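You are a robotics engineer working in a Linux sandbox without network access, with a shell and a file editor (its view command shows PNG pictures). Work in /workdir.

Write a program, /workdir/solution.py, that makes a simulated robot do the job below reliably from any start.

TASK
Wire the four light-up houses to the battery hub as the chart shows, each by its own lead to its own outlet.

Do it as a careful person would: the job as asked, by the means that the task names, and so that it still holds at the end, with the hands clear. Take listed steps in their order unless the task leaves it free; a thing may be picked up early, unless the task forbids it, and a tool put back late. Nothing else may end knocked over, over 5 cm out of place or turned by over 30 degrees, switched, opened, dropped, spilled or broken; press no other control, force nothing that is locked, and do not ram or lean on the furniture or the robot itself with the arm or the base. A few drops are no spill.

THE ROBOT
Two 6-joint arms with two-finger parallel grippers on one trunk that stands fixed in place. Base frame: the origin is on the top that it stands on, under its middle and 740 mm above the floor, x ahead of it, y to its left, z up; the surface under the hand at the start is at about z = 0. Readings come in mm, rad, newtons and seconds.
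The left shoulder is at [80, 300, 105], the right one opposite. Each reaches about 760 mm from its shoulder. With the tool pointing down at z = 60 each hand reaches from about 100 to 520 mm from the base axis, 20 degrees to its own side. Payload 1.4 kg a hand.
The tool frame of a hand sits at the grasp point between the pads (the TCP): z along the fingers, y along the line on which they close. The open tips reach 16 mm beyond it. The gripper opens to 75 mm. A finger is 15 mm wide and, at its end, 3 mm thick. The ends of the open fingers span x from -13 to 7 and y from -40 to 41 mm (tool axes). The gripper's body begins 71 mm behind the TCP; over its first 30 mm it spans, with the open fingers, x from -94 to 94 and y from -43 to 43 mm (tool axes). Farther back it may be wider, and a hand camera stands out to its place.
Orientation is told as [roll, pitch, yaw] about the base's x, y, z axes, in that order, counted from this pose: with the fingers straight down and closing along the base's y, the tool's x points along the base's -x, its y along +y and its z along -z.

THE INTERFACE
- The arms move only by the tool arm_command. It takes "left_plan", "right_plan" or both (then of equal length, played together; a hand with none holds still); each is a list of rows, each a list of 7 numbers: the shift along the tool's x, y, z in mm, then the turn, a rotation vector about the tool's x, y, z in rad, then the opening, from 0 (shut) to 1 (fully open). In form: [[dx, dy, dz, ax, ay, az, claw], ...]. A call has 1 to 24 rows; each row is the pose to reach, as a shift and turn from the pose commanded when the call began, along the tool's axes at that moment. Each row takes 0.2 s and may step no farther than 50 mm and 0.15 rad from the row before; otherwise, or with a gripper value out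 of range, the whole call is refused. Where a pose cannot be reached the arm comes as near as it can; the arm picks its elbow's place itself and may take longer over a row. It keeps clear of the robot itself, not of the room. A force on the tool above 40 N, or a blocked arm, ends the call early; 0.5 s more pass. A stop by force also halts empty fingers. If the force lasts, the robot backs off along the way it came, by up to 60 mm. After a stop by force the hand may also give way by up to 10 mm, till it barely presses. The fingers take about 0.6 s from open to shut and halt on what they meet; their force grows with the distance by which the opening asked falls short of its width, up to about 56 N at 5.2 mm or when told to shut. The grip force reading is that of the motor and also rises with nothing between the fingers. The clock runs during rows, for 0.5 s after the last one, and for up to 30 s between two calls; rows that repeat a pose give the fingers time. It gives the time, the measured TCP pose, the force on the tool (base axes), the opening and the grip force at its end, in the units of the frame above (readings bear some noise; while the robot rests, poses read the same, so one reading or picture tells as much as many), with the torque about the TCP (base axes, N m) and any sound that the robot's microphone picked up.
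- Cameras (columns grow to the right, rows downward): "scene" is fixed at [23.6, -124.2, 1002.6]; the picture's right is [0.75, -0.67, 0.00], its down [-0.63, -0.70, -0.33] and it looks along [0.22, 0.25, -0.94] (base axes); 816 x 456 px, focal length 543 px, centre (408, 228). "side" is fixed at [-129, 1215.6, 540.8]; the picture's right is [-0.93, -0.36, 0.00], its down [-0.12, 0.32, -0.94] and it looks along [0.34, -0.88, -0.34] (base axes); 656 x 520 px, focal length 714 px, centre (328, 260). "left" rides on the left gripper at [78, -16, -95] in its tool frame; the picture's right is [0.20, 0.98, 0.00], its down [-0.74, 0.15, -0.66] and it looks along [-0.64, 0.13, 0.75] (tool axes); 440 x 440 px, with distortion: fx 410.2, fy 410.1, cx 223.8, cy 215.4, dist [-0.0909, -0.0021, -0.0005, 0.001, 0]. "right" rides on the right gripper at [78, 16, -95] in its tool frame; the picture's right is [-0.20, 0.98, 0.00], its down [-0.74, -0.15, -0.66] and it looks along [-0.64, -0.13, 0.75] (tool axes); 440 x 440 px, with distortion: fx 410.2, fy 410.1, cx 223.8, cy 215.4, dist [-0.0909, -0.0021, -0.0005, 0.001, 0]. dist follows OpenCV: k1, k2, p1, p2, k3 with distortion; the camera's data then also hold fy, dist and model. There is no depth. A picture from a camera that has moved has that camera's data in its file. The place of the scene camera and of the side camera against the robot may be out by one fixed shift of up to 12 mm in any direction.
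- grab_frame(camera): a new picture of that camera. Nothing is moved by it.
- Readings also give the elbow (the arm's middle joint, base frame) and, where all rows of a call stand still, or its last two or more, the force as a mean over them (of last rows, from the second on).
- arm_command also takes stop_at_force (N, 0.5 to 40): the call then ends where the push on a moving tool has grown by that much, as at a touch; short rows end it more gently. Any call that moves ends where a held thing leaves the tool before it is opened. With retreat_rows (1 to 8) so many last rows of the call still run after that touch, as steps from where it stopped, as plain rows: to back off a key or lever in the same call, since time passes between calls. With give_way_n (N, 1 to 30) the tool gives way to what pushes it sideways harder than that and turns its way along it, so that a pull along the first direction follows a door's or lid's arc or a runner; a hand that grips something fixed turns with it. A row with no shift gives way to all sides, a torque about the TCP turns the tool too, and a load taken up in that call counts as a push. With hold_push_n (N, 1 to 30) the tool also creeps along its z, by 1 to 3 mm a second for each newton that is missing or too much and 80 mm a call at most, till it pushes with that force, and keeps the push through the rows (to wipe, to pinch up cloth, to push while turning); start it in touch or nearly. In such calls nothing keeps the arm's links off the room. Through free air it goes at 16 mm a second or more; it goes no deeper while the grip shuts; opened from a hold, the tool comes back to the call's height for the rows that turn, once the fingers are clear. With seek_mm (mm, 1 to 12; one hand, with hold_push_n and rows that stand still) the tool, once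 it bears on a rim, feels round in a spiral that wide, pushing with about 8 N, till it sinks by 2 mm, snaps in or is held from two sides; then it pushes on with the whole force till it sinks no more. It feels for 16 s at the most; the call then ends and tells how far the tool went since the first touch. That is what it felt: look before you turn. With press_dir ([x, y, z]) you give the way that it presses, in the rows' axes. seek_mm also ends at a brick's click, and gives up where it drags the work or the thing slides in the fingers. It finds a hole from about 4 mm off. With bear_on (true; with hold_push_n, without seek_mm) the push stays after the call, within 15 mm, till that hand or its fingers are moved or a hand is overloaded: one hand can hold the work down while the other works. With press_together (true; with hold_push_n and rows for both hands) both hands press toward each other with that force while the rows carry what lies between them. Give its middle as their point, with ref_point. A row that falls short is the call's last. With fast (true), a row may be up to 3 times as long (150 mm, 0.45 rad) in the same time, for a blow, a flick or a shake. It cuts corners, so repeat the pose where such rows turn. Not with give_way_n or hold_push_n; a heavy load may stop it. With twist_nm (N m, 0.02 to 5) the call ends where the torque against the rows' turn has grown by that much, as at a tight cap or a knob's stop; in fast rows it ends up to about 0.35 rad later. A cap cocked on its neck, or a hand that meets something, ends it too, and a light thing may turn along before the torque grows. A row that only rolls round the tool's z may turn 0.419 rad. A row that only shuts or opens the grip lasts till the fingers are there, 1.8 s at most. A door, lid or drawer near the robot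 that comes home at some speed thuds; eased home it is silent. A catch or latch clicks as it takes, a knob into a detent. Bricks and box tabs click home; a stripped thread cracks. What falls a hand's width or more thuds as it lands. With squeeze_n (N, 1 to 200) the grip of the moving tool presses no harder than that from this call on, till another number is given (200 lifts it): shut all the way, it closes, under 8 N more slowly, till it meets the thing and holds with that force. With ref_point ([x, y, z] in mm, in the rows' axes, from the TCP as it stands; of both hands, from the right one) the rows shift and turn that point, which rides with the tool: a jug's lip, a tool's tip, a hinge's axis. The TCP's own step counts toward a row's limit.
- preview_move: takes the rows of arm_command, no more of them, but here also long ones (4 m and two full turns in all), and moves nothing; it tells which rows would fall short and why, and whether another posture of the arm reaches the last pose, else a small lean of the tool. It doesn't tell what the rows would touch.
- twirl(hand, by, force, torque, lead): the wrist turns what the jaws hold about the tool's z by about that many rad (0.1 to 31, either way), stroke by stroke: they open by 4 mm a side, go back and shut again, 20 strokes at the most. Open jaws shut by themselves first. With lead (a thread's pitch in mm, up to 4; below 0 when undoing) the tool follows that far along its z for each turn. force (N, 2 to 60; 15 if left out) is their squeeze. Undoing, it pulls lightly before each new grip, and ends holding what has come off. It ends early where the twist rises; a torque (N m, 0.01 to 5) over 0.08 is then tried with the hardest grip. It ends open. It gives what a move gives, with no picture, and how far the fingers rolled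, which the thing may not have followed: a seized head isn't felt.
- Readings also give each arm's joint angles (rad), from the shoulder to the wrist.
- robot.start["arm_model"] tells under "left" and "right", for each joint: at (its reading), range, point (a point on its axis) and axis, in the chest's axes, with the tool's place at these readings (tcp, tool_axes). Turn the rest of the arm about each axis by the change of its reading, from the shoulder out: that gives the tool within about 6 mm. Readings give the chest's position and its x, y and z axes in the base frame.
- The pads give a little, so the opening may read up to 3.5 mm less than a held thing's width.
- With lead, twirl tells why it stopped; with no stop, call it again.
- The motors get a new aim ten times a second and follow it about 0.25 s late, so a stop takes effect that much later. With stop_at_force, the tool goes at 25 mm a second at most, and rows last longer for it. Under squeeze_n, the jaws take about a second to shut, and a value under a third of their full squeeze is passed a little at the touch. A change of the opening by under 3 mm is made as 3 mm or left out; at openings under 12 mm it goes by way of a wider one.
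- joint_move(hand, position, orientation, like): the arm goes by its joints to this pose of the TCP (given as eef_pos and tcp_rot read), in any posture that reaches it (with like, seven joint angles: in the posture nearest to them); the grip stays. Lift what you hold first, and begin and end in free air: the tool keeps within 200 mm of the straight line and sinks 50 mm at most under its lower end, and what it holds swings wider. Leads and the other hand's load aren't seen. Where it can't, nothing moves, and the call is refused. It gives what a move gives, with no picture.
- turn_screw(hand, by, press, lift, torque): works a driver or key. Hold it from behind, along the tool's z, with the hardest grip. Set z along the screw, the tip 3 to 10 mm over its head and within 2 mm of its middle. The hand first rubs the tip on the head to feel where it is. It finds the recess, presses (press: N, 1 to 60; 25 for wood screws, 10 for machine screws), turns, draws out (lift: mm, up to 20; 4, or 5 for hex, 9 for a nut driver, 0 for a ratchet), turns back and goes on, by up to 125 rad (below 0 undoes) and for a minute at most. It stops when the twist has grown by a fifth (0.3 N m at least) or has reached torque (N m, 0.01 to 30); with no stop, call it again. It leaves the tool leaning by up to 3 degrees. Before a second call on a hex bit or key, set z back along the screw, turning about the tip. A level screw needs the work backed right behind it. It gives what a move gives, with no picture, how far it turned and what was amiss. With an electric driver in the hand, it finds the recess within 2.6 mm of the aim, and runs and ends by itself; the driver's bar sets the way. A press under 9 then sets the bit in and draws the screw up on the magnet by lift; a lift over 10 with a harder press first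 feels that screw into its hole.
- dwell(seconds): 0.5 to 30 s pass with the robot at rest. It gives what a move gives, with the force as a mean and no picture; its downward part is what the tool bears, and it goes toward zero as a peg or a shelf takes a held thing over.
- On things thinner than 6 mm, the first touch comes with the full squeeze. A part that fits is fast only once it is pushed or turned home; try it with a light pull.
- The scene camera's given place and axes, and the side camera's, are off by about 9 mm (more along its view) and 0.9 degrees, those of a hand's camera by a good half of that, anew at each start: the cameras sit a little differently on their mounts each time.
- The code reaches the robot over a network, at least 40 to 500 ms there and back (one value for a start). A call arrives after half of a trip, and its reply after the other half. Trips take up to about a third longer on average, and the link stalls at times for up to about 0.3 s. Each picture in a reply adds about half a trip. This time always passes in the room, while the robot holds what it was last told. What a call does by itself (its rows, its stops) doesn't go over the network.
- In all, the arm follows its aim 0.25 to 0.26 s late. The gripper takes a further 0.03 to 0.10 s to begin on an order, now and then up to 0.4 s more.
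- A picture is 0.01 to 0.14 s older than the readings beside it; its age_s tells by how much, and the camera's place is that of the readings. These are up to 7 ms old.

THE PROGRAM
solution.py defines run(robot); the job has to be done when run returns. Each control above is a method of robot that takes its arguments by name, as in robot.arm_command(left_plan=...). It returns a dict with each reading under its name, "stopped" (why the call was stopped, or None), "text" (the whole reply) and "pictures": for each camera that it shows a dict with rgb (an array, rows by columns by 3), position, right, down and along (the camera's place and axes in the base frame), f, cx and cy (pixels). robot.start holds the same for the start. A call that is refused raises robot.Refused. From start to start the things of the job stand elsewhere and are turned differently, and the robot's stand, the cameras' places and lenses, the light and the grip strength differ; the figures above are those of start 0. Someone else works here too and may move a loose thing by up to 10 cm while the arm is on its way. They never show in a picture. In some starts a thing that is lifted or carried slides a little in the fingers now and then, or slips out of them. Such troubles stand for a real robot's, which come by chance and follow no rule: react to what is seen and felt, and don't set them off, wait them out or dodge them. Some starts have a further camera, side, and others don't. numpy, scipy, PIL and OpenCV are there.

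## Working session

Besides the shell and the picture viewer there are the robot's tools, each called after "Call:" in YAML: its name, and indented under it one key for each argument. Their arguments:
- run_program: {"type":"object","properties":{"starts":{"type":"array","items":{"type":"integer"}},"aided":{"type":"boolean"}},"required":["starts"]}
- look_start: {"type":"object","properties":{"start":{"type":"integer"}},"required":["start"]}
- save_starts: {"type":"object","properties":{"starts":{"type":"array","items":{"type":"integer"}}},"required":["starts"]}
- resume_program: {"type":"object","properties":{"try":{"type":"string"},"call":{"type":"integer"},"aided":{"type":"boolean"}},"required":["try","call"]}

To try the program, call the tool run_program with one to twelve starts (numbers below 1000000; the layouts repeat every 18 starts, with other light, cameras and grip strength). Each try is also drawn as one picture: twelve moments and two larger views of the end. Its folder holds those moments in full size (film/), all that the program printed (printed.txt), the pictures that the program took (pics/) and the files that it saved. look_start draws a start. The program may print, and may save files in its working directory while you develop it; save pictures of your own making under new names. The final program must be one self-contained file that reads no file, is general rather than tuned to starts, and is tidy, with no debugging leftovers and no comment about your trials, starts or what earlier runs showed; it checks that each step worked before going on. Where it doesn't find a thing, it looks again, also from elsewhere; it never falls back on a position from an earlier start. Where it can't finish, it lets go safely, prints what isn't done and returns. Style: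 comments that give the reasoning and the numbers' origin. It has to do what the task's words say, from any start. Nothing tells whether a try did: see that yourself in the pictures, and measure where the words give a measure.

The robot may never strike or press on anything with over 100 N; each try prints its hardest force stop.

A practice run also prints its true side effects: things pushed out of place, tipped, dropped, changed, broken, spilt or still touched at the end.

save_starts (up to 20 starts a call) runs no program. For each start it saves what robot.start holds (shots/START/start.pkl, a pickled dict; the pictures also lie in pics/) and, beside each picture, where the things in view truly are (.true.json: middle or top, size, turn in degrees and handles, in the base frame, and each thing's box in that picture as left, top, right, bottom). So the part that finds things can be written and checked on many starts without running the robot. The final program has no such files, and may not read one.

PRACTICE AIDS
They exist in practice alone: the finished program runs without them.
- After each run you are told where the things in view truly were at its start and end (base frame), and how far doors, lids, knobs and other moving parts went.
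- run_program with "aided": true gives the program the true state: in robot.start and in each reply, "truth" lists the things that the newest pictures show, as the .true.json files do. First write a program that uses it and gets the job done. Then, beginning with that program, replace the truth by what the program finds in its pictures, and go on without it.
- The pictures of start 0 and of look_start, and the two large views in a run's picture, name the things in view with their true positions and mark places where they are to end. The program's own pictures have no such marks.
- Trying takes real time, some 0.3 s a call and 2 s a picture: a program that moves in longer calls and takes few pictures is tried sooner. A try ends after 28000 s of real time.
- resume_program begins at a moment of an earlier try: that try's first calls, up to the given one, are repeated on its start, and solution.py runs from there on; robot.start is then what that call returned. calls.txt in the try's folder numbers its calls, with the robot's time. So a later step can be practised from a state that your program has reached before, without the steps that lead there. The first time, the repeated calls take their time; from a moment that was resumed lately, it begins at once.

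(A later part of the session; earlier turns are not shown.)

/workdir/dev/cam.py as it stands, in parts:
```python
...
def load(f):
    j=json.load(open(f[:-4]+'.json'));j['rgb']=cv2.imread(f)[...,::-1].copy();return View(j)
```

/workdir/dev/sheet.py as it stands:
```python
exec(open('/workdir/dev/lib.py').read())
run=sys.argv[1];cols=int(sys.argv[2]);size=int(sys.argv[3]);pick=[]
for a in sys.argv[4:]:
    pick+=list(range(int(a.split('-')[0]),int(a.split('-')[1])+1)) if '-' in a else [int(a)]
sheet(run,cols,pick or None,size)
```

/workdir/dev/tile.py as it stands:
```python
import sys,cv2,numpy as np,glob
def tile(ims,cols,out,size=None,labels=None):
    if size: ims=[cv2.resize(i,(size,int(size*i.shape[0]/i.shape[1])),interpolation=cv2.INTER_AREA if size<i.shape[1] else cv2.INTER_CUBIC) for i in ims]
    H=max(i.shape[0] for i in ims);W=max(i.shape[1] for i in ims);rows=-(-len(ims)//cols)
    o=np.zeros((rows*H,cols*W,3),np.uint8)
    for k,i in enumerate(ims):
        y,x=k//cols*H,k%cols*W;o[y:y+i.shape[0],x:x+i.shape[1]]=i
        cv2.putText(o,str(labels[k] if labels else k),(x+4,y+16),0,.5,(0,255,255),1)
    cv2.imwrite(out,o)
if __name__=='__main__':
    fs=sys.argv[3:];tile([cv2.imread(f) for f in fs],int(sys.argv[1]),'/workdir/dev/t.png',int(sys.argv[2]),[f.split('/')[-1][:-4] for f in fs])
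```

View /workdir/dev/t.png

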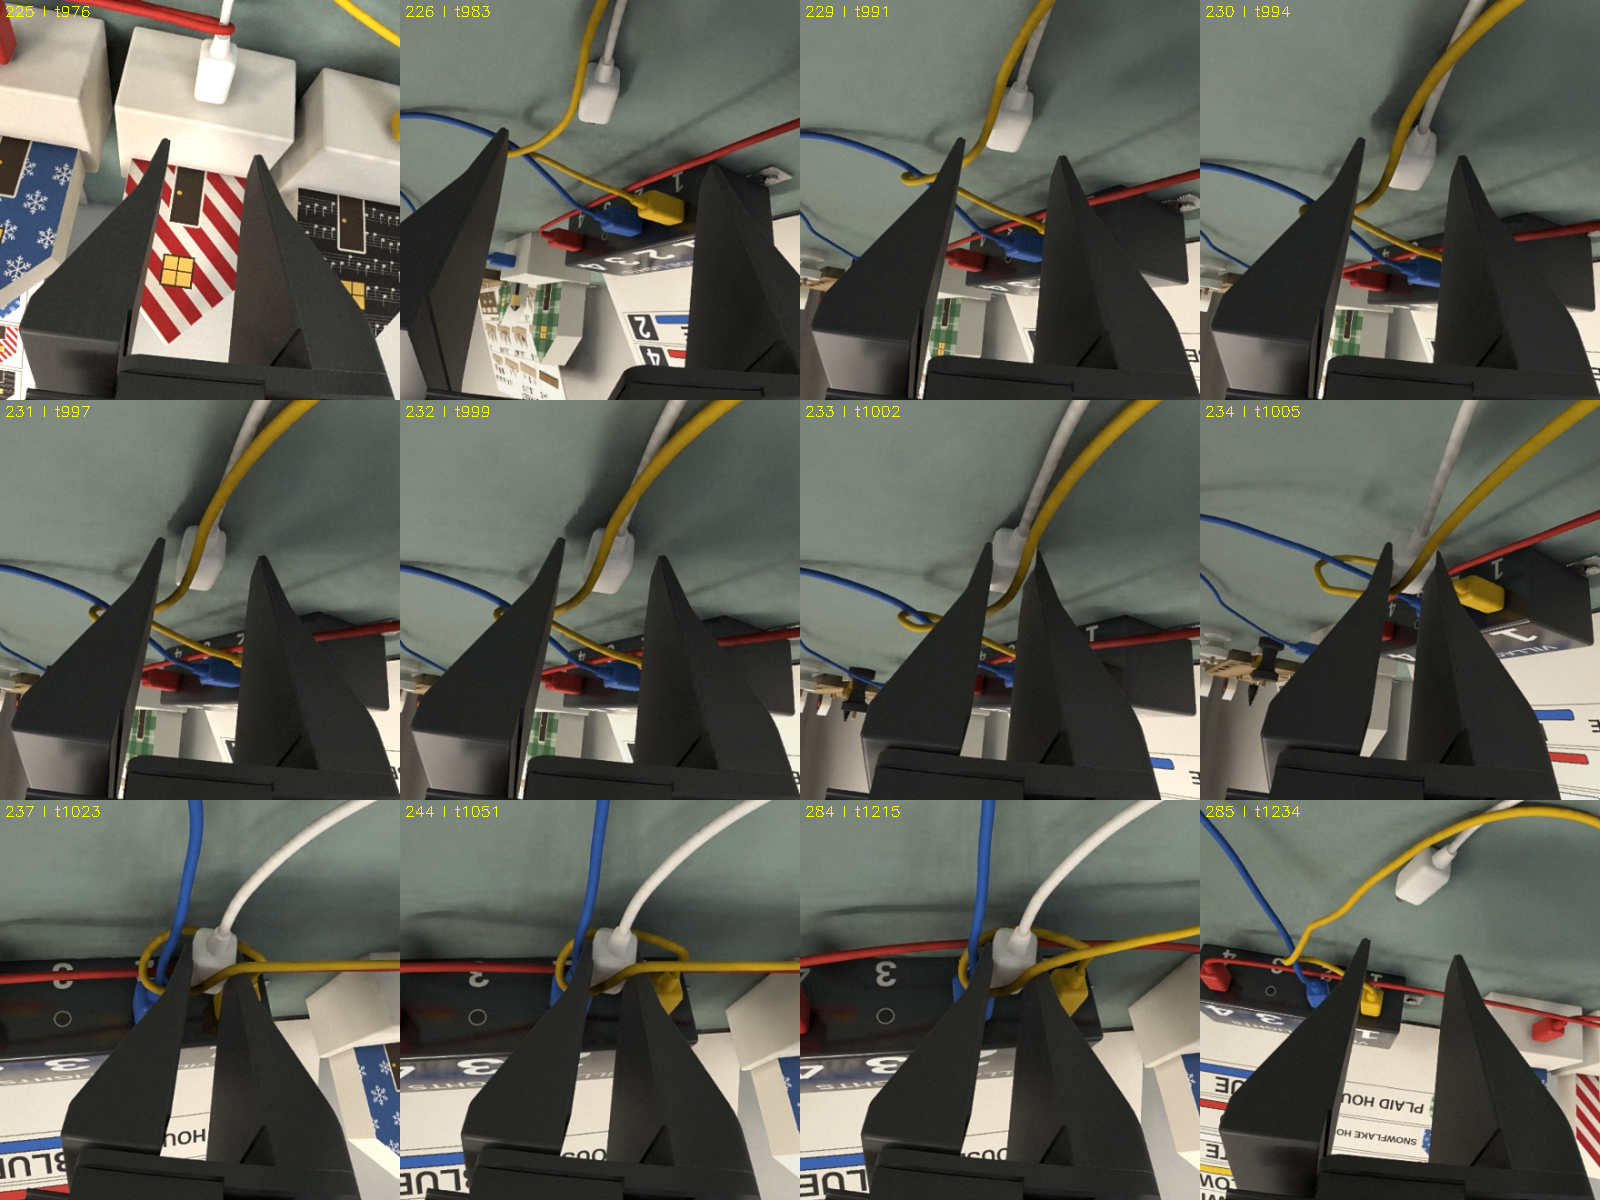

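```bash
cd /workdir && awk '$1>=533 && $1<=655' runs/016_start0/log.txt | grep -v sight | cut -c1-150; python3 dev/sheet.py 016_start0 4 400 111 117 119 120 125 127 128 129 130 131 134 135
```

```text
  533 v110   inspect red its house [1.   0.3 -0.4] [2.  0.2 0.7] support 0.92 90 inside 1.0
  533 v110 NOTE order ('blue', 'white')
  533 v110 CHOOSE blue [234. 303.  10] -69 left tilt 0.5 turned False lean 0 open 34 shift 0.0 outlet 2 1.8
  542 v110   travel left 2 legs to [226. 324.  65] miss [0.6 -0.7 -1.7]
  542 v111    note blue [[201,272,10], -62, 0.95, 61), [233,306, 8], -62, 0.82, 72)]
  542 v111    note white [[324,204, 7], -64, 0.74, 37)]
  542 v111 NOTE cords [8. 10. 11. 12. 13] landing -5
  545 v112      fit [233.8 304.6   8.1] -63 0.8 72
  545 v112    down 19 -5 miss [0.2 -2.8 -0.3] [-0.7  1.2 -0.8] [-13. -24.  -1.  31.   7.  35]
  548 v113      fit [233.3 304.9   8.2] -63 0.86 75
  548 v113    down 0 -5 miss [0.3 0.4 1.4] [1.1  0.4 -0.3] [-13. -24.  -2.  15.  12.  35]
  551 v114      fit [233.7 304.3   8.4] -63 0.82 76
  551 v114    down 0 0 miss [4.5 0.6 1. ] [-0.  -0.5 -0.4] [-14. -24.  -2.  15.  11.  35]
  553 v115      fit [232.6 306.    9.5] -62 0.82 79
  553 v115    down 0 0 miss [-2.6 -2.3  1.6] [-0.6 -0.1  1.4] [-14. -24.   2.  14.  11.  35]
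  555 v116      fit [232.1 307.8   9.6] -61 0.82 79
  555 v116    down 0 0 miss [-2.4 -2.8 -0.8] [-0.9  0.2  0.7] [-12. -24.   2.  14.  11.  36]
  558 v117      fit [232.9 306.3   8.2] -62 0.81 76
  558 v117    down 0 0 miss [4.  0.1 1.3] [0.2 -0.2 -1.9] [-12. -24.   2.   8.   8.  36]
  561 v118     hold [3.  -0.   2.5] [0.4 1.5 1.2] w 14.0 known 0.28 best 0.8 81
  566 v119     hold [1.6 -0.   3.1] [1.  2.2 2.6] w 14.0 known 0.64 best 0.68 84
  578 v119   travel left 3 legs to [295. 122.  67] miss [6.5 84.3  5.3]
  578 v120     hold [3.3 -0.   2.3] [1.2 1.6 0.7] w 14.0 known 0.68 best 0.76 81
  581 v121     hold [3.3 -0.   2.3] [1.2 1.6 0.7] w 14.0 known 0.74 best 0.78 80
  581 v121    tip [-40.9  86.6  16.4] [17.2 -1.6  7.6]
  586 v122     hold [3.3 -0.   2.3] [1.2 1.6 0.7] w 14.0 known 0.69 best 0.74 81
  586 v122    tip [-26.2  79.9   1.4] [19.3  0.6  3.9]
  591 v123     hold [3.3 -0.   2.3] [1.2 1.6 0.7] w 14.0 known 0.7 best 0.74 81
  591 v123    tip [-16.2  79.6   0.1] [18.6  1.2  5.1]
  596 v124     hold [3.3 -0.   2.3] [1.2 1.6 0.7] w 14.0 known 0.69 best 0.76 82
  596 v124    tip [-13.7  79.3   2.3] [18.3  0.9  5.4]
  601 v125     hold [3.3 -0.   2.3] [1.2 1.6 0.7] w 14.0 known 0.68 best 0.7 80
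  601 v125    tip [-13.3  79.5   2.2] [18.1  1.1  5.4]
  606 v126     hold [3.3 -0.   2.3] [1.2 1.6 0.7] w 14.0 known 0.68 best 0.68 82
  606 v126    tip [-13.8  79.2   1. ] [17.9  1.2  5.4]
  611 v127     hold [3.3 -0.   2.3] [1.2 1.6 0.7] w 14.0 known 0.68 best 0.73 80
  611 v127    tip [-13.4  79.4   2. ] [18.   1.2  5.4]
  616 v128     hold [3.3 -0.   2.3] [1.2 1.6 0.7] w 14.0 known 0.71 best 0.71 81
  616 v128    tip [-12.8  79.4   1.5] [17.9  1.   5.5]
  622 v129     hold [3.3 -0.   2.3] [1.2 1.6 0.7] w 14.0 known 0.59 best 0.67 79
  622 v129    tip [12.7 79.1  8.6] [15.6 -2.2  7. ]
  625 v129    pushed 30
  625 v130     hold [3.3 -0.   2.3] [1.2 1.6 0.7] w 14.0 known 0.6 best 0.69 80
  625 v130    tip [17.8 89.3 11.5] [17.6 -3.1  8.1]
  632 v131   inspect blue outlet 2 [-2.9 -0.7 -0.2] [1.1 1.5 0.4] support 0.15 99 inside 0.0
  632 v131 SETBACK the blue plug is not home in outlet 2
  636 v131   travel left 1 legs to [212. 279. 138] miss [-2.5 -8.2  1.7]
  636 v132  hunt blue [240.  300.    7.5] True
  636 v132    note blue [[200,268, 8], -49, 0.84, 83)]
  636 v132    note white [[325,204, 7], -64, 0.81, 67)]
  641 v132   travel left 1 legs to [126. 245. 138] miss [-0.7 -3.2  1.1]
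  641 v133  hunt blue [160.  240.    7.5] True
  641 v133    note blue [[200,268, 9], -50, 0.97, 70)]
  641 v133    note white [[328,202, 4], -65, 0.84, 45)]
  650 v133   travel left 2 legs to [158. 385. 138] miss [2.5 -2.1 -4.9]
  650 v134  hunt blue [160.  420.    7.5] True
  654 v134   travel left 1 legs to [330. 243. 138] miss [1.1 -8.   5.2]
  654 v135  hunt blue [360.  260.    7.5] True
  654 v135    note blue [[410,213, 6], -24, 0.87, 57)]
  654 v135 CHOOSE blue [410. 213.   6] -24 left tilt 0.5 turned False lean 0 open 26 shift 0.0 outlet 2 2.8
```

View /workdir/dev/t.png

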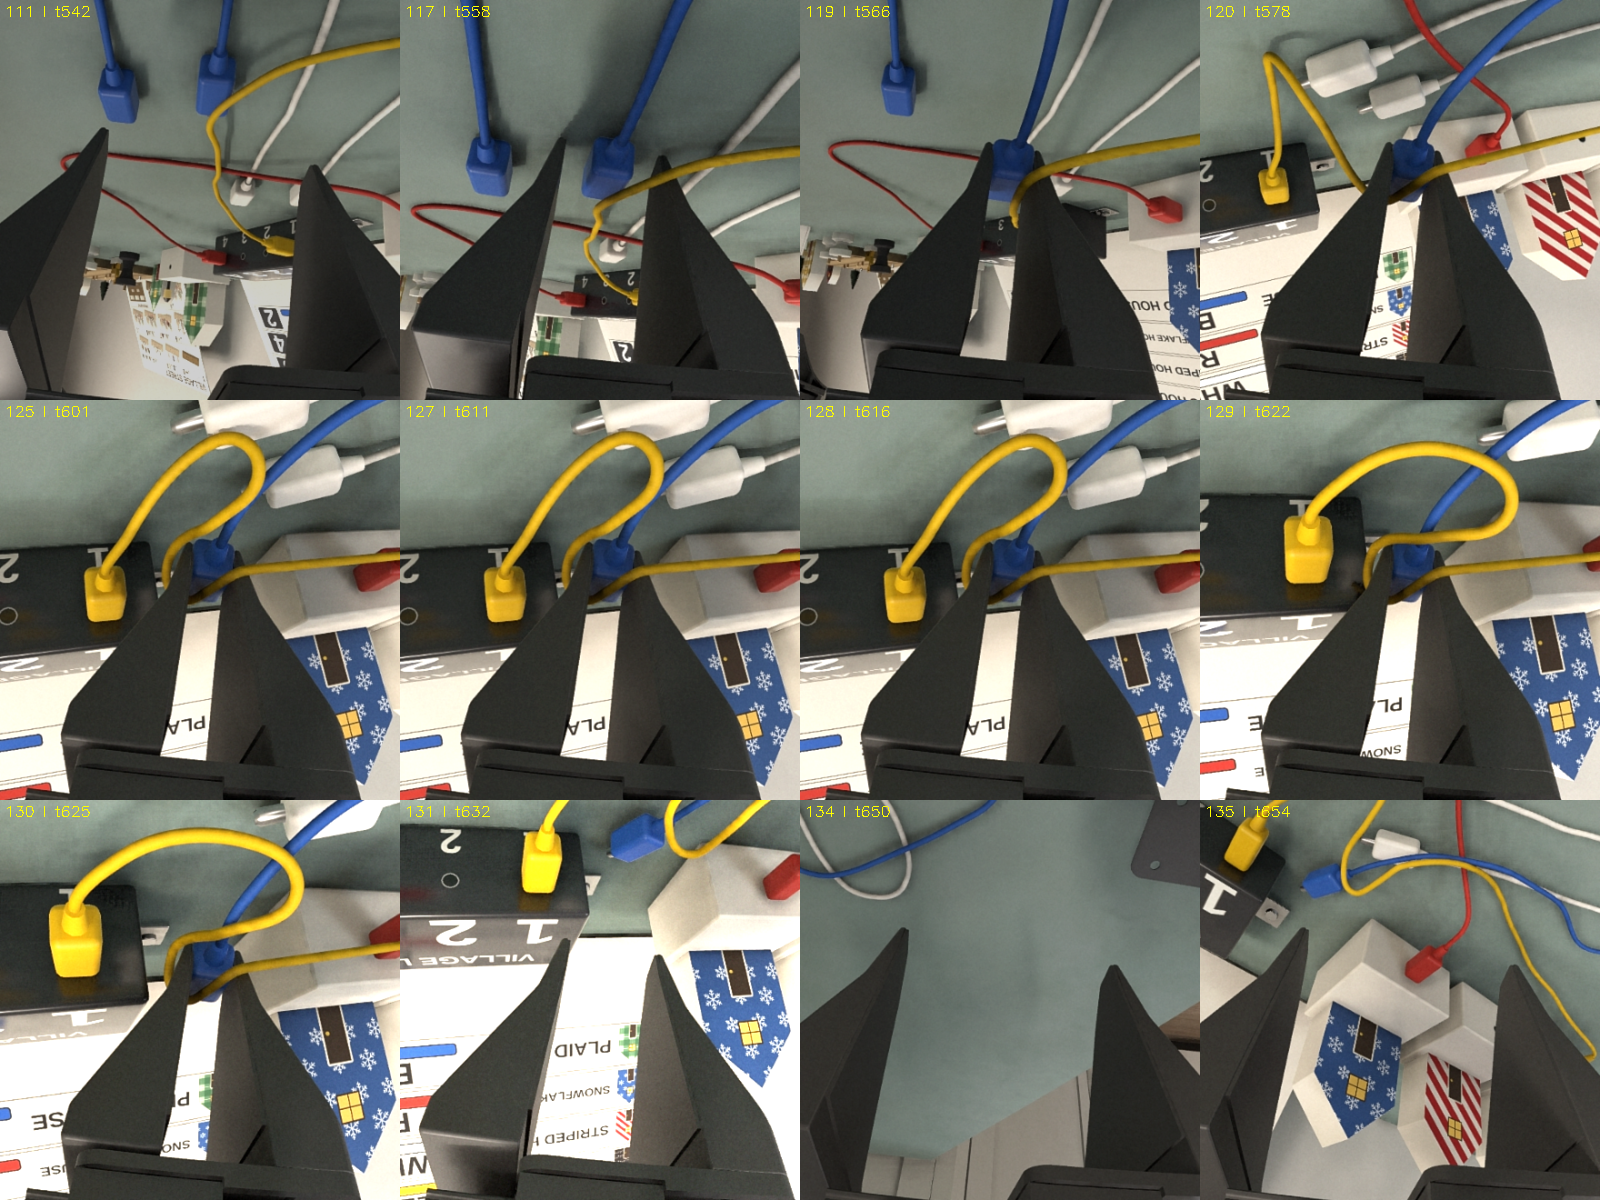

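```bash
cd /workdir && ls shots | head -30; ls shots/0 shots/0/pics; python3 - <<'E'
import json,glob
d=json.load(open(glob.glob('shots/0/**/*scene*.true.json',recursive=True)[0]))
print(json.dumps(d)[:1800])
E
cat dev/lib.py
```

```text
0
1
10
11
12
13
14
15
16
17
2
3
4
5
6
7
8
9
shots/0:
pics
start.pkl

shots/0/pics:
000_left.json
000_left.png
000_left.true.json
000_right.json
000_right.png
000_right.true.json
000_scene.json
000_scene.png
000_scene.true.json
000_side.json
000_side.png
000_side.true.json
{"time_s": 0.0, "things": [{"name": "yellow lead", "centre": [343.0, -20.0, 4.0], "corners": [[327.0, 85.0, 8.0], [275.0, 92.0, 8.0], [360.0, -118.0, 5.0], [396.0, -105.0, 5.0]], "top_z": 8.0, "box": [426, 230, 547, 300]}, {"name": "yellow plug", "centre": [265.0, 111.0, 8.0], "size": [15.0, 15.0, 46.0], "yaw": 140.0, "tilt": 90, "foot_top_z": [0.0, 15.0], "box": [403, 234, 426, 247]}, {"name": "yellow plug", "centre": [318.0, 104.0, 8.0], "size": [15.0, 15.0, 46.0], "yaw": -110.0, "tilt": 90, "foot_top_z": [0.0, 15.0], "box": [426, 220, 449, 233]}, {"name": "white lead", "centre": [290.0, 341.0, 2.0], "corners": [[272.0, 436.0, 2.0], [234.0, 423.0, 2.0], [324.0, 219.0, 8.0], [357.0, 253.0, 8.0]], "top_z": 8.0, "box": [304, 127, 401, 183]}, {"name": "white plug", "centre": [333.0, 200.0, 8.0], "size": [15.0, 15.0, 46.0], "yaw": -78.0, "tilt": 90, "foot_top_z": [0.0, 15.0], "box": [399, 180, 421, 193]}, {"name": "white plug", "centre": [366.0, 233.0, 8.0], "size": [15.0, 15.0, 46.0], "yaw": -62.0, "tilt": 90, "foot_top_z": [0.0, 15.0], "box": [400, 159, 422, 172]}, {"name": "red lead", "centre": [363.0, -56.0, 3.0], "corners": [[356.0, 65.0, 8.0], [333.0, -151.0, 2.0], [370.0, -156.0, 2.0], [397.0, 54.0, 8.0]], "top_z": 8.0, "box": [466, 220, 555, 323]}, {"name": "red plug",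 "centre": [356.0, 86.0, 8.0], "size": [15.0, 15.0, 46.0], "yaw": -89.0, "tilt": 89, "foot_top_z": [0.0, 16.0], "box": [450, 212, 468, 229]}, {"name": "red plug", "centre": [398.0, 75.0, 8.0], "size": [15.0, 15.0, 46.0], "yaw": 49.0, "tilt": 90, "foot_top_z": [0.0, 15.0], "box": [470, 202, 487, 221]}, {"name": "blue lead", "centre": [162.0, 408.0, 2.0], "corners": [[137.0, 505.0, 2.0], [101.0, 489.0, 2.0], [201.0, 288.0, 8.0], [232.0, 322.0, 8.0]], "top_z": 8.0, "box": [228, 141, 330, 197]}, {"name": 
import glob,json,pickle,sys,os,time
for f in sorted(glob.glob('/workdir/parts/*.py')): exec(compile(open(f).read(),f,'exec'))
sys.path.insert(0,'/workdir/dev')
from tile import tile
np.set_printoptions(suppress=True,precision=2,linewidth=170)
def loadpic(f):
    j=json.load(open(f[:-4]+'.json'));j['rgb']=cv2.imread(f)[...,::-1].copy();return j
def tool_of(r,side): return Pose(r[side+'_eef_pos'],Rotation.from_euler('xyz',r[side+'_tcp_rot']).as_matrix()@TOOL_DOWN)
def draw(view,items,z=2,crop=None,mask=True):
    im=np.clip(view.rgb,0,255).astype(np.uint8)[...,::-1].copy()
    if mask: im[(view.free<.5)&(cv2.dilate(view.free,np.ones((3,3)))>.5)]=(255,128,0)
    pts=[]
    for shape,pose in items:
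        f=find_edges(view,shape(view,pose),pose,2)
        if f is None: continue
        P,n,t,tr,g=f;uv=view.project(pose.at(P));pts+=list(zip(uv,(tr>.5)&(abs(((uv-t)*n).sum(1))<1)))
    lo=np.zeros(2,int)
    if crop and pts:
        U=np.array([p[0] for p in pts]);lo=np.maximum(U.min(0)-crop,0).astype(int);hi=(U.max(0)+crop).astype(int);im=im[lo[1]:hi[1],lo[0]:hi[0]]
    im=cv2.resize(im,None,fx=z,fy=z,interpolation=cv2.INTER_CUBIC)
    for q,o in pts: cv2.circle(im,tuple(((q-lo+.5)*z).astype(int).tolist()),1,(0,255,0) if o else (255,0,255),-1)
    return im
def joint_cal(items,make,params,free,iters=4,reach=2.5):
    """items: [view,pose,extra]; refine poses and the shape's parameters together"""
    for it in range(iters):
        H=np.zeros((len(free),len(free)));b=np.zeros(len(free));sup=[]
        for item in items:
            v,pose,ex=item;sh=make(ex,**params);fit=fit_shape(v,sh,pose,spread_of([50,50,50,.1,.1,.1]),(reach,2));item[1]=pose=fit.pose;sup.append(fit.support)
            P,n,t,tr,g=find_edges(v,sh(v,pose),pose,reach);W=pose.at(P);uv=v.project(W);m=((uv-t)*n).sum(1)
            G=np.stack([((v.project(W+.1*e)-uv)*n).sum(1)/.1 for e in (X,Y,Z)],1);G=np.c_[G,np.cross(W-pose.p,G)]
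            D=[]
            for k in free:
                g2=make(ex,**dict(params,**{k:params[k]+.1}))(v,pose);d=np.zeros(len(P))
                for gi,(P2,n2,_) in enumerate(g2):
                    s=g==gi
                    if not s.any() or not len(P2): continue
                    u2=v.project(pose.at(P2));j=(np.linalg.norm(uv[s][:,None]-u2,axis=2)+20*(1-n[s]@n2.T)).argmin(1)
                    d[s]=np.clip(((u2[j]-uv[s])*(n[s]+n2[j])/2).sum(1)/.1,-8,8)
                D.append(d)
            D=np.array(D).T;w=tr/(1+(m/.6)**2);A=G.T@(G*w[:,None])+np.diag([1e-4]*3+[50]*3);B=G.T@(D*w[:,None]);Ai=np.linalg.inv(A)
            H+=D.T@(D*w[:,None])-B.T@Ai@B;b+=D.T@(w*m)-B.T@Ai@(G.T@(w*m))
        st=-np.linalg.solve(H+np.eye(len(free))*.5,b)
        for k,s in zip(free,st): params[k]=round(float(params[k]+np.clip(s,-1,1)),2)
        print(params,'support',np.round(np.mean(sup),3),np.round(np.min(sup),2))
    return params
def load_run(pattern,tag=None):
    out=[]
    for f in sorted(glob.glob('/workdir/runs/'+pattern+'/pics.pkl')):
        for p in pickle.load(open(f,'rb')):
            p['run']=f.split('/')[-2]
            if tag is None or p['tag']==tag: out.append(p)
    return out
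EYES={}
def view_of(p):
    key=(p['run'],p['side']);mount=Pose(*p['mount'])
    if key not in EYES:
        EYES[key]=find_camera(loadpic(f'/workdir/runs/{key[0]}/pics/000_{key[1]}.png'),mount,75.)
        if EYES[key] is None:
            q=[q for q in load_run(p['run'],'finger') if q['side']==p['side']][0];EYES[key]=find_camera(q,mount,q['width']);print('start picture failed',key)
    tool=camera_pose(p)@mount.inv();v=View(p,tool@EYES[key]);v.tool=tool;v.width=p['width']
    w0=v;v=v.hiding([tool.at(q) for q in finger_parts(v.width)+[FINGER_RAILS]],2);v.whole=w0
    return v
COL=['red','yellow','blue','white']
def log(*a,when=True): pass
def raw_views(run):
    f=open(f'/workdir/runs/{run}/views.pkl','rb');out=[]
    while True:
        try: x=pickle.load(f)
        except Exception: return out
        out+=x if isinstance(x,list) else [x]
def load_views(run,pick=None):
    out=[];R=raw_views(run)
    for tag,rgb,cp,cR,tp,tR,f,c,dist,w in (R if pick is None else [R[i] for i in pick if i<len(R)]):
        v=View(dict(rgb=rgb,f=f[0],fy=f[1],cx=c[0]+.5,cy=c[1]+.5,dist=dist),Pose(cp,cR));v.tool=Pose(tp,tR);v.width=w;v.tag=tag
        w0=v;v=v.hiding([v.tool.at(q) for q in finger_parts(w)+[FINGER_RAILS]],2);v.whole=w0;out.append(v)
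    return out
def sheet(run,cols=4,pick=None,size=None):
    V=load_views(run,pick)
    tile([v.rgb.clip(0,255).astype(np.uint8)[...,::-1].copy() for v in V],cols,'/workdir/dev/t.png',size,[v.tag for v in V])
```

```bash
cd /workdir && cat parts/b_view.py
```

```text
# ---------------------------------------------------------------- pictures

def sample(image, uv):
    """The image's values at the pixel places uv (any shape, last axis 2)."""
    uv = np.asarray(uv, np.float32)
    grid = uv.reshape(-1, uv.shape[-2] if uv.ndim > 1 else 1, 2)
    out = cv2.remap(image, grid[..., 0], grid[..., 1], cv2.INTER_LINEAR,
                    borderMode=cv2.BORDER_CONSTANT, borderValue=0)
    return out.reshape(uv.shape[:-1] + image.shape[2:])


def ramp(value, low, high):
    return np.clip((value - low) / (high - low), 0, 1)


def camera_pose(picture):
    u, _, v = np.linalg.svd(np.array([picture[k] for k in ("right", "down", "along")], float))
    return Pose(picture["position"], (u @ v).T)


class View:
    """One picture with its camera; colours are told against the green table,
    which takes out each camera's brightness and colour cast."""

    def __init__(self, picture, pose=None):
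        self.pose = pose or camera_pose(picture)
        self.f = np.array([picture["f"], picture.get("fy", picture["f"])], float)
        self.c = np.array([picture["cx"], picture["cy"]], float) - 0.5
        self.dist = np.array(picture.get("dist", np.zeros(5)), float)
        self.rgb = np.asarray(picture["rgb"], np.float32)[..., :3]
        self.free = np.zeros(self.rgb.shape[:2], np.float32)    # 0 where hidden
        self.free[2:-2, 2:-2] = 1
        log = np.log(cv2.GaussianBlur(self.rgb, (0, 0), 0.8) + 4)
        red, blue, light = log[..., 0] - log[..., 1], log[..., 2] - log[..., 1], log[..., 1]
        # The table is the commonest mid-bright colour that lacks red.
        table = (red > -0.3) & (red < -0.045) & (abs(blue + 0.04) < 0.13) & (light > 4.1)
        table &= cv2.resize(self.on_level(np.moveaxis(np.mgrid[:table.shape[1]:20, :table.shape[0]:20], 0, -1), 0)[..., 0].T,
                            table.shape[::-1]) < 500
        if table.sum() > 500:
            tone = [np.median(v[table]) for v in (red, blue, light)]
        else:
            tone = [-0.1, -0.04, 4.8]
        self.red, self.blue, self.light = red - tone[0], blue - tone[1], light - tone[2]
        self.rgb = self.rgb * np.float32(125 / np.exp(tone[2]))
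        self.maps, self.slopes = {}, None

    def project(self, points):
        local = (np.asarray(points, float) - self.pose.p) @ self.pose.R
        depth = np.maximum(local[..., 2], 1)
        x, y = local[..., 0] / depth, local[..., 1] / depth
        k1, k2, p1, p2, k3 = self.dist
        r = np.minimum(x * x + y * y, 1.5)
        gain = 1 + r * (k1 + r * (k2 + r * k3))
        return np.stack([x * gain + 2 * p1 * x * y + p2 * (r + 2 * x * x),
                         y * gain + 2 * p2 * x * y + p1 * (r + 2 * y * y)], -1) * self.f + self.c

    def ray(self, uv):
        lens = np.array([[self.f[0], 0, self.c[0]], [0, self.f[1], self.c[1]], [0, 0, 1]])
        flat = cv2.undistortPoints(np.asarray(uv, float).reshape(-1, 1, 2), lens, self.dist)[:, 0]
        return (np.c_[flat, np.ones(len(flat))] @ self.pose.R.T).reshape(np.shape(uv)[:-1] + (3,))

    def on_level(self, uv, z):
        """Where the rays through uv meet the height z."""
        ray = self.ray(uv)
        return self.pose.p + ray * (z - self.pose.p[2]) / np.minimum(ray[..., 2:], -0.02)

    def scale(self, point):
        """Pixels per mm at a point."""
        return self.f[0] / max((point - self.pose.p) @ self.pose.R[:, 2], 1)

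    def sees(self, points):
        return sample(self.free, self.project(points)) > 0.9

    def hiding(self, parts, margin):
        """This view without what lies behind these convex parts."""
        view = copy.copy(self)
        view.free, view.slopes = self.free.copy(), None
        for part in parts:
            hull = cv2.convexHull(np.clip(self.project(part), -3000, 3000).round().astype(np.int32))
            cv2.fillConvexPoly(view.free, hull, 0)
            cv2.polylines(view.free, [hull], True, 0, 2 * margin)
        return view

    def likeness(self, colour):
        """0 to 1 for each pixel. In logs against the table, (red, blue) is about
        (1.2, -0.1) for red, (0.35, -1.3) for yellow, (-0.4, 0.6) for blue and
        (0.15, 0) for white, in light and in shade."""
        if colour not in self.maps:
            red, blue, light = self.red, self.blue, self.light
            if colour == "red":
                like = ramp(red, 0.4, 0.8) * ramp(blue, -0.9, -0.6)
            elif colour == "yellow":
                like = ramp(blue, -0.4, -0.8) * ramp(red, 0.9, 0.7)
            elif colour == "blue":
                like = ramp(blue, 0.18, 0.4) * ramp(red, 0.05, -0.1)
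            elif colour == "green":
                like = ramp(red, -0.15, -0.35) * ramp(blue, 0.1, -0.05)
            elif colour == "black":
                like = ramp(light, -0.45, -0.75) * ramp(np.hypot(red - 0.15, blue), 0.4, 0.25)
            else:
                like = (ramp(red + 0.12 * np.clip(light, 0, 1), 0.04, 0.11) * ramp(red, 0.42, 0.3)
                        * ramp(abs(blue), 0.28, 0.17) * ramp(light, -0.6, -0.35))
            self.maps[colour] = like.astype(np.float32)
        return self.maps[colour]


# ---------------------------------------------------------------- fitting a shape to edges
# A shape gives, for a view and a pose, groups of (points in its own frame,
# their normals in the picture, a scorer). A scorer rates each step of the
# profiles that run along the normals, half a pixel apart.

def slope(profile, order=1):
    return gaussian_filter1d(profile, 1.4, axis=1, order=order, mode="nearest") * 2 ** order


def contrast(view, uv):
    return np.linalg.norm(slope(sample(view.rgb, uv)), axis=2) / 1.7


def darker(view, uv):
    change = slope(sample(view.rgb, uv))
    return np.linalg.norm(change, axis=2) / 1.7 * (change @ [1, 0.5, 0.5] < 0)


def thin_line(view, uv):
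    return np.maximum(-slope(sample(view.rgb, uv).mean(axis=2), 2), 0)


def leaving(colour):
    """Scores edges at which this colour ends."""
    def scorer(view, uv):
        like = sample(view.likeness(colour), uv)
        drop = -gaussian_filter1d(like, 3.0, axis=1, order=1, mode="nearest") * 7.5
        return contrast(view, uv) * ramp(drop, 0.05, 0.6)
    return scorer


def bounding(colour):
    """Scores any edge, but rather one that has this colour on its inner side:
    in the hand's shadow a plug may lose its colour."""
    def scorer(view, uv):
        like = sample(view.likeness(colour), uv)
        inner, outer = (like[:, np.clip(np.arange(like.shape[1]) + k, 0, like.shape[1] - 1)] for k in (-5, 5))
        return contrast(view, uv) * (0.4 + 0.3 * inner + 0.5 * ramp(inner - outer, 0, 0.6))
    return scorer


class Lines:
    """Printed or moulded edges: segments (from, to, a direction to the dark side)."""

    def __init__(self, segments, scorer=darker, gap=1.5):
        rows = []
        for a, b, dark in segments:
            a, b = np.array(a, float), np.array(b, float)
            count = max(1, round(norm(b - a) / gap))
            rows += [(a + (b - a) * (k + 0.5) / count, (b - a) / norm(b - a), dark) for k in range(count)]
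        self.points, self.along, self.dark = (np.array(v, float) for v in zip(*rows))
        self.scorer = scorer

    def __call__(self, view, pose):
        uv, ahead, aside = (view.project(pose.at(self.points + 0.2 * v)) for v in (0, self.along, self.dark))
        normal = (ahead - uv)[:, ::-1] * [1, -1]
        normal /= np.linalg.norm(normal, axis=1, keepdims=True) + 1e-9
        normal *= np.sign(((aside - uv) * normal).sum(axis=1, keepdims=True))
        return self.points, normal, self.scorer


def loop(corners, facing):
    """The segments of a closed outline, light inside if it runs anticlockwise
    as seen from the side that it faces."""
    corners = np.asarray(corners, float)
    return [(a, b, np.cross(b - a, facing) / norm(b - a)) for a, b in zip(corners, np.roll(corners, -1, axis=0))]


def silhouette(view, pose, part, gap=2.5, behind=()):
    """Points and normals along the outline of a convex part, without those
    that fall on the parts named in behind."""
    def hull(vertices):
        uv = view.project(pose.at(vertices)).astype(np.float32)
        order = cv2.convexHull(uv, returnPoints=False)[:, 0]
        order = np.r_[order, order[0]]
        return uv[order].astype(float), vertices[order]

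    def normals(uv):
        normal = np.diff(uv, axis=0)[:, ::-1] * [1, -1]
        return normal / (np.linalg.norm(normal, axis=1, keepdims=True) + 1e-9)

    uv, vertices = hull(part)
    length = np.r_[0, np.cumsum(np.linalg.norm(np.diff(uv, axis=0), axis=1) + 1e-9)]
    steps = np.arange(length[-1] * 1e-4, length[-1], max(gap, length[-1] / 400))
    side = np.searchsorted(length, steps) - 1
    share = ((steps - length[side]) / np.diff(length)[side])[:, None]
    points = vertices[side] + share * (vertices[side + 1] - vertices[side])
    places = uv[side] + share * (uv[side + 1] - uv[side])
    keep = np.ones(len(steps), bool)
    for other in behind:
        rim = hull(other)[0]
        out = normals(rim)
        keep &= (places @ out.T - (rim[:-1] * out).sum(axis=1)).max(axis=1) > 1.5
    return points[keep], normals(uv)[side][keep]


def find_edges(view, groups, pose, reach):
    """For each visible point of a shape: the best edge within reach pixels."""
    steps = np.arange(-reach - 3, reach + 3.1, 0.5)
    found = []
    for number, (points, normal, scorer) in enumerate(groups):
        uv = view.project(pose.at(points))
        seen = sample(view.free, uv) > 0.9 if len(uv) else np.zeros(0, bool)
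        if not seen.any():
            continue
        points, normal, uv = points[seen], normal[seen], uv[seen]
        path = uv[:, None] + steps[:, None] * normal[:, None]
        beside = 0.6 * normal[:, None, ::-1] * [1, -1]
        score = (scorer(view, path + beside) + scorer(view, path - beside)) / 2
        peak = (score >= np.roll(score, 1, 1)) & (score >= np.roll(score, -1, 1)) & (abs(steps) <= reach)
        rating = np.sqrt(score) * peak * sample(view.free, path) * np.exp(-0.5 * (steps / reach) ** 2)
        rows, best = np.arange(len(uv)), rating.argmax(axis=1).clip(1, len(steps) - 2)
        a, b, c = (score[rows, best + k] for k in (-1, 0, 1))
        offset = steps[best] + 0.5 * np.clip((a - c) / (2 * (a - 2 * b + c) - 1e-9), -1, 1)
        # Grain makes slopes of up to 2 grey levels a pixel.
        trust = ramp(b, 1.5, 5) * (rating[rows, best] > 0)
        found.append((points, normal, uv + offset[:, None] * normal, trust, np.full(len(uv), number)))
    return [np.concatenate(v) for v in zip(*found)] if found else None


class Fit:
    """A fitted pose. count: visible points; support: the share of them that lie
    on an edge; shares: the same for each group; spread: the pose's covariance."""

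    def __init__(self, pose, count=0, support=0.0, shares=None, spread=None):
        self.pose, self.count, self.support = pose, count, support
        self.shares, self.spread = shares or {}, spread


def spread_of(errors, axes=np.eye(3)):
    """The covariance of a pose with these standard errors (3 shifts, 3 turns)."""
    frame = np.kron(np.eye(2), axes)
    return frame @ np.diag(np.square(errors)) @ frame.T


def fit_shape(view, shape, guess, spread, reaches=(6, 4, 3, 2, 2), begin=None):
    """Robust least squares on the edges, weighed against a guess and its spread."""
    prior = np.linalg.inv(spread)
    pose = begin or guess
    for reach in reaches:
        found = find_edges(view, shape(view, pose), pose, reach)
        if found is None:
            return Fit(guess)
        points, normal, target, trust, group = found
        for _ in range(4):
            world = pose.at(points)
            uv = view.project(world)
            miss = ((uv - target) * normal).sum(axis=1)
            gain = np.stack([((view.project(world + 0.1 * e) - uv) * normal).sum(axis=1) / 0.1
                             for e in (X, Y, Z)], axis=1)
            gain = np.c_[gain, np.cross(world - pose.p, gain)]
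            # Neighbouring points err alike, so each counts as if 0.7 px off.
            weight = trust / (1 + (miss / (0.3 * reach)) ** 2) / 0.7 ** 2
            info = gain.T @ (gain * weight[:, None]) + prior
            astray = np.r_[pose.p - guess.p, rotvec(pose.R @ guess.R.T)]
            step = -np.linalg.solve(info, gain.T @ (weight * miss) + prior @ astray)
            pose = Pose(pose.p + step[:3], rot(step[3:]) @ pose.R)
    good = trust * (abs(miss) < 1.0)
    shares = {int(g): float(good[group == g].mean()) for g in np.unique(group)}
    return Fit(pose, len(good), float(good.mean()), shares, np.linalg.inv(info))


def slide(view, shape, pose, radius, step=2):
    """Slides a shape's light-to-dark edges over the picture by up to radius
    pixels. Gives the best score and the shift in pixels."""
    if view.slopes is None:
        grey = cv2.GaussianBlur(np.log(view.rgb @ np.float32([0.6, 0.3, 0.1]) + 25), (0, 0), 1.3)
        dx, dy = cv2.Sobel(grey, -1, 1, 0) / 8, cv2.Sobel(grey, -1, 0, 1) / 8
        size = np.hypot(dx, dy) + 1e-6
        layers = []
        for angle in np.arange(12) * np.pi / 6:
            agree = ramp(-(dx * np.cos(angle) + dy * np.sin(angle)) / size, 0.6, 0.9)
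            layer = (ramp(size, 0.008, 0.04) * agree * view.free).astype(np.float32)
            layers.append(np.pad(cv2.GaussianBlur(cv2.dilate(layer, np.ones((3, 3))), (0, 0), 1.0), 1))
        view.slopes = np.array(layers)
    layers = view.slopes
    groups = [g for g in shape(view, pose) if g[2] is not thin_line]
    points, normal = (np.concatenate([g[k] for g in groups]) for k in (0, 1))
    every = max(1, len(points) // 150)
    uv = view.project(pose.at(points[::every])).round().astype(int) + 1
    layer = np.round(np.arctan2(normal[::every, 1], normal[::every, 0]) * 6 / np.pi).astype(int) % 12
    shifts = np.arange(-radius, radius + 1, step)
    cols = np.clip(uv[:, 0, None] + shifts, 0, layers.shape[2] - 1)
    rows = np.clip(uv[:, 1, None] + shifts, 0, layers.shape[1] - 1)
    score = layers[layer[:, None, None], rows[:, :, None], cols[:, None, :]].mean(axis=0)
    row, col = np.unravel_index(score.argmax(), score.shape)
    return float(score[row, col]), np.array([shifts[col], shifts[row]], float)
```

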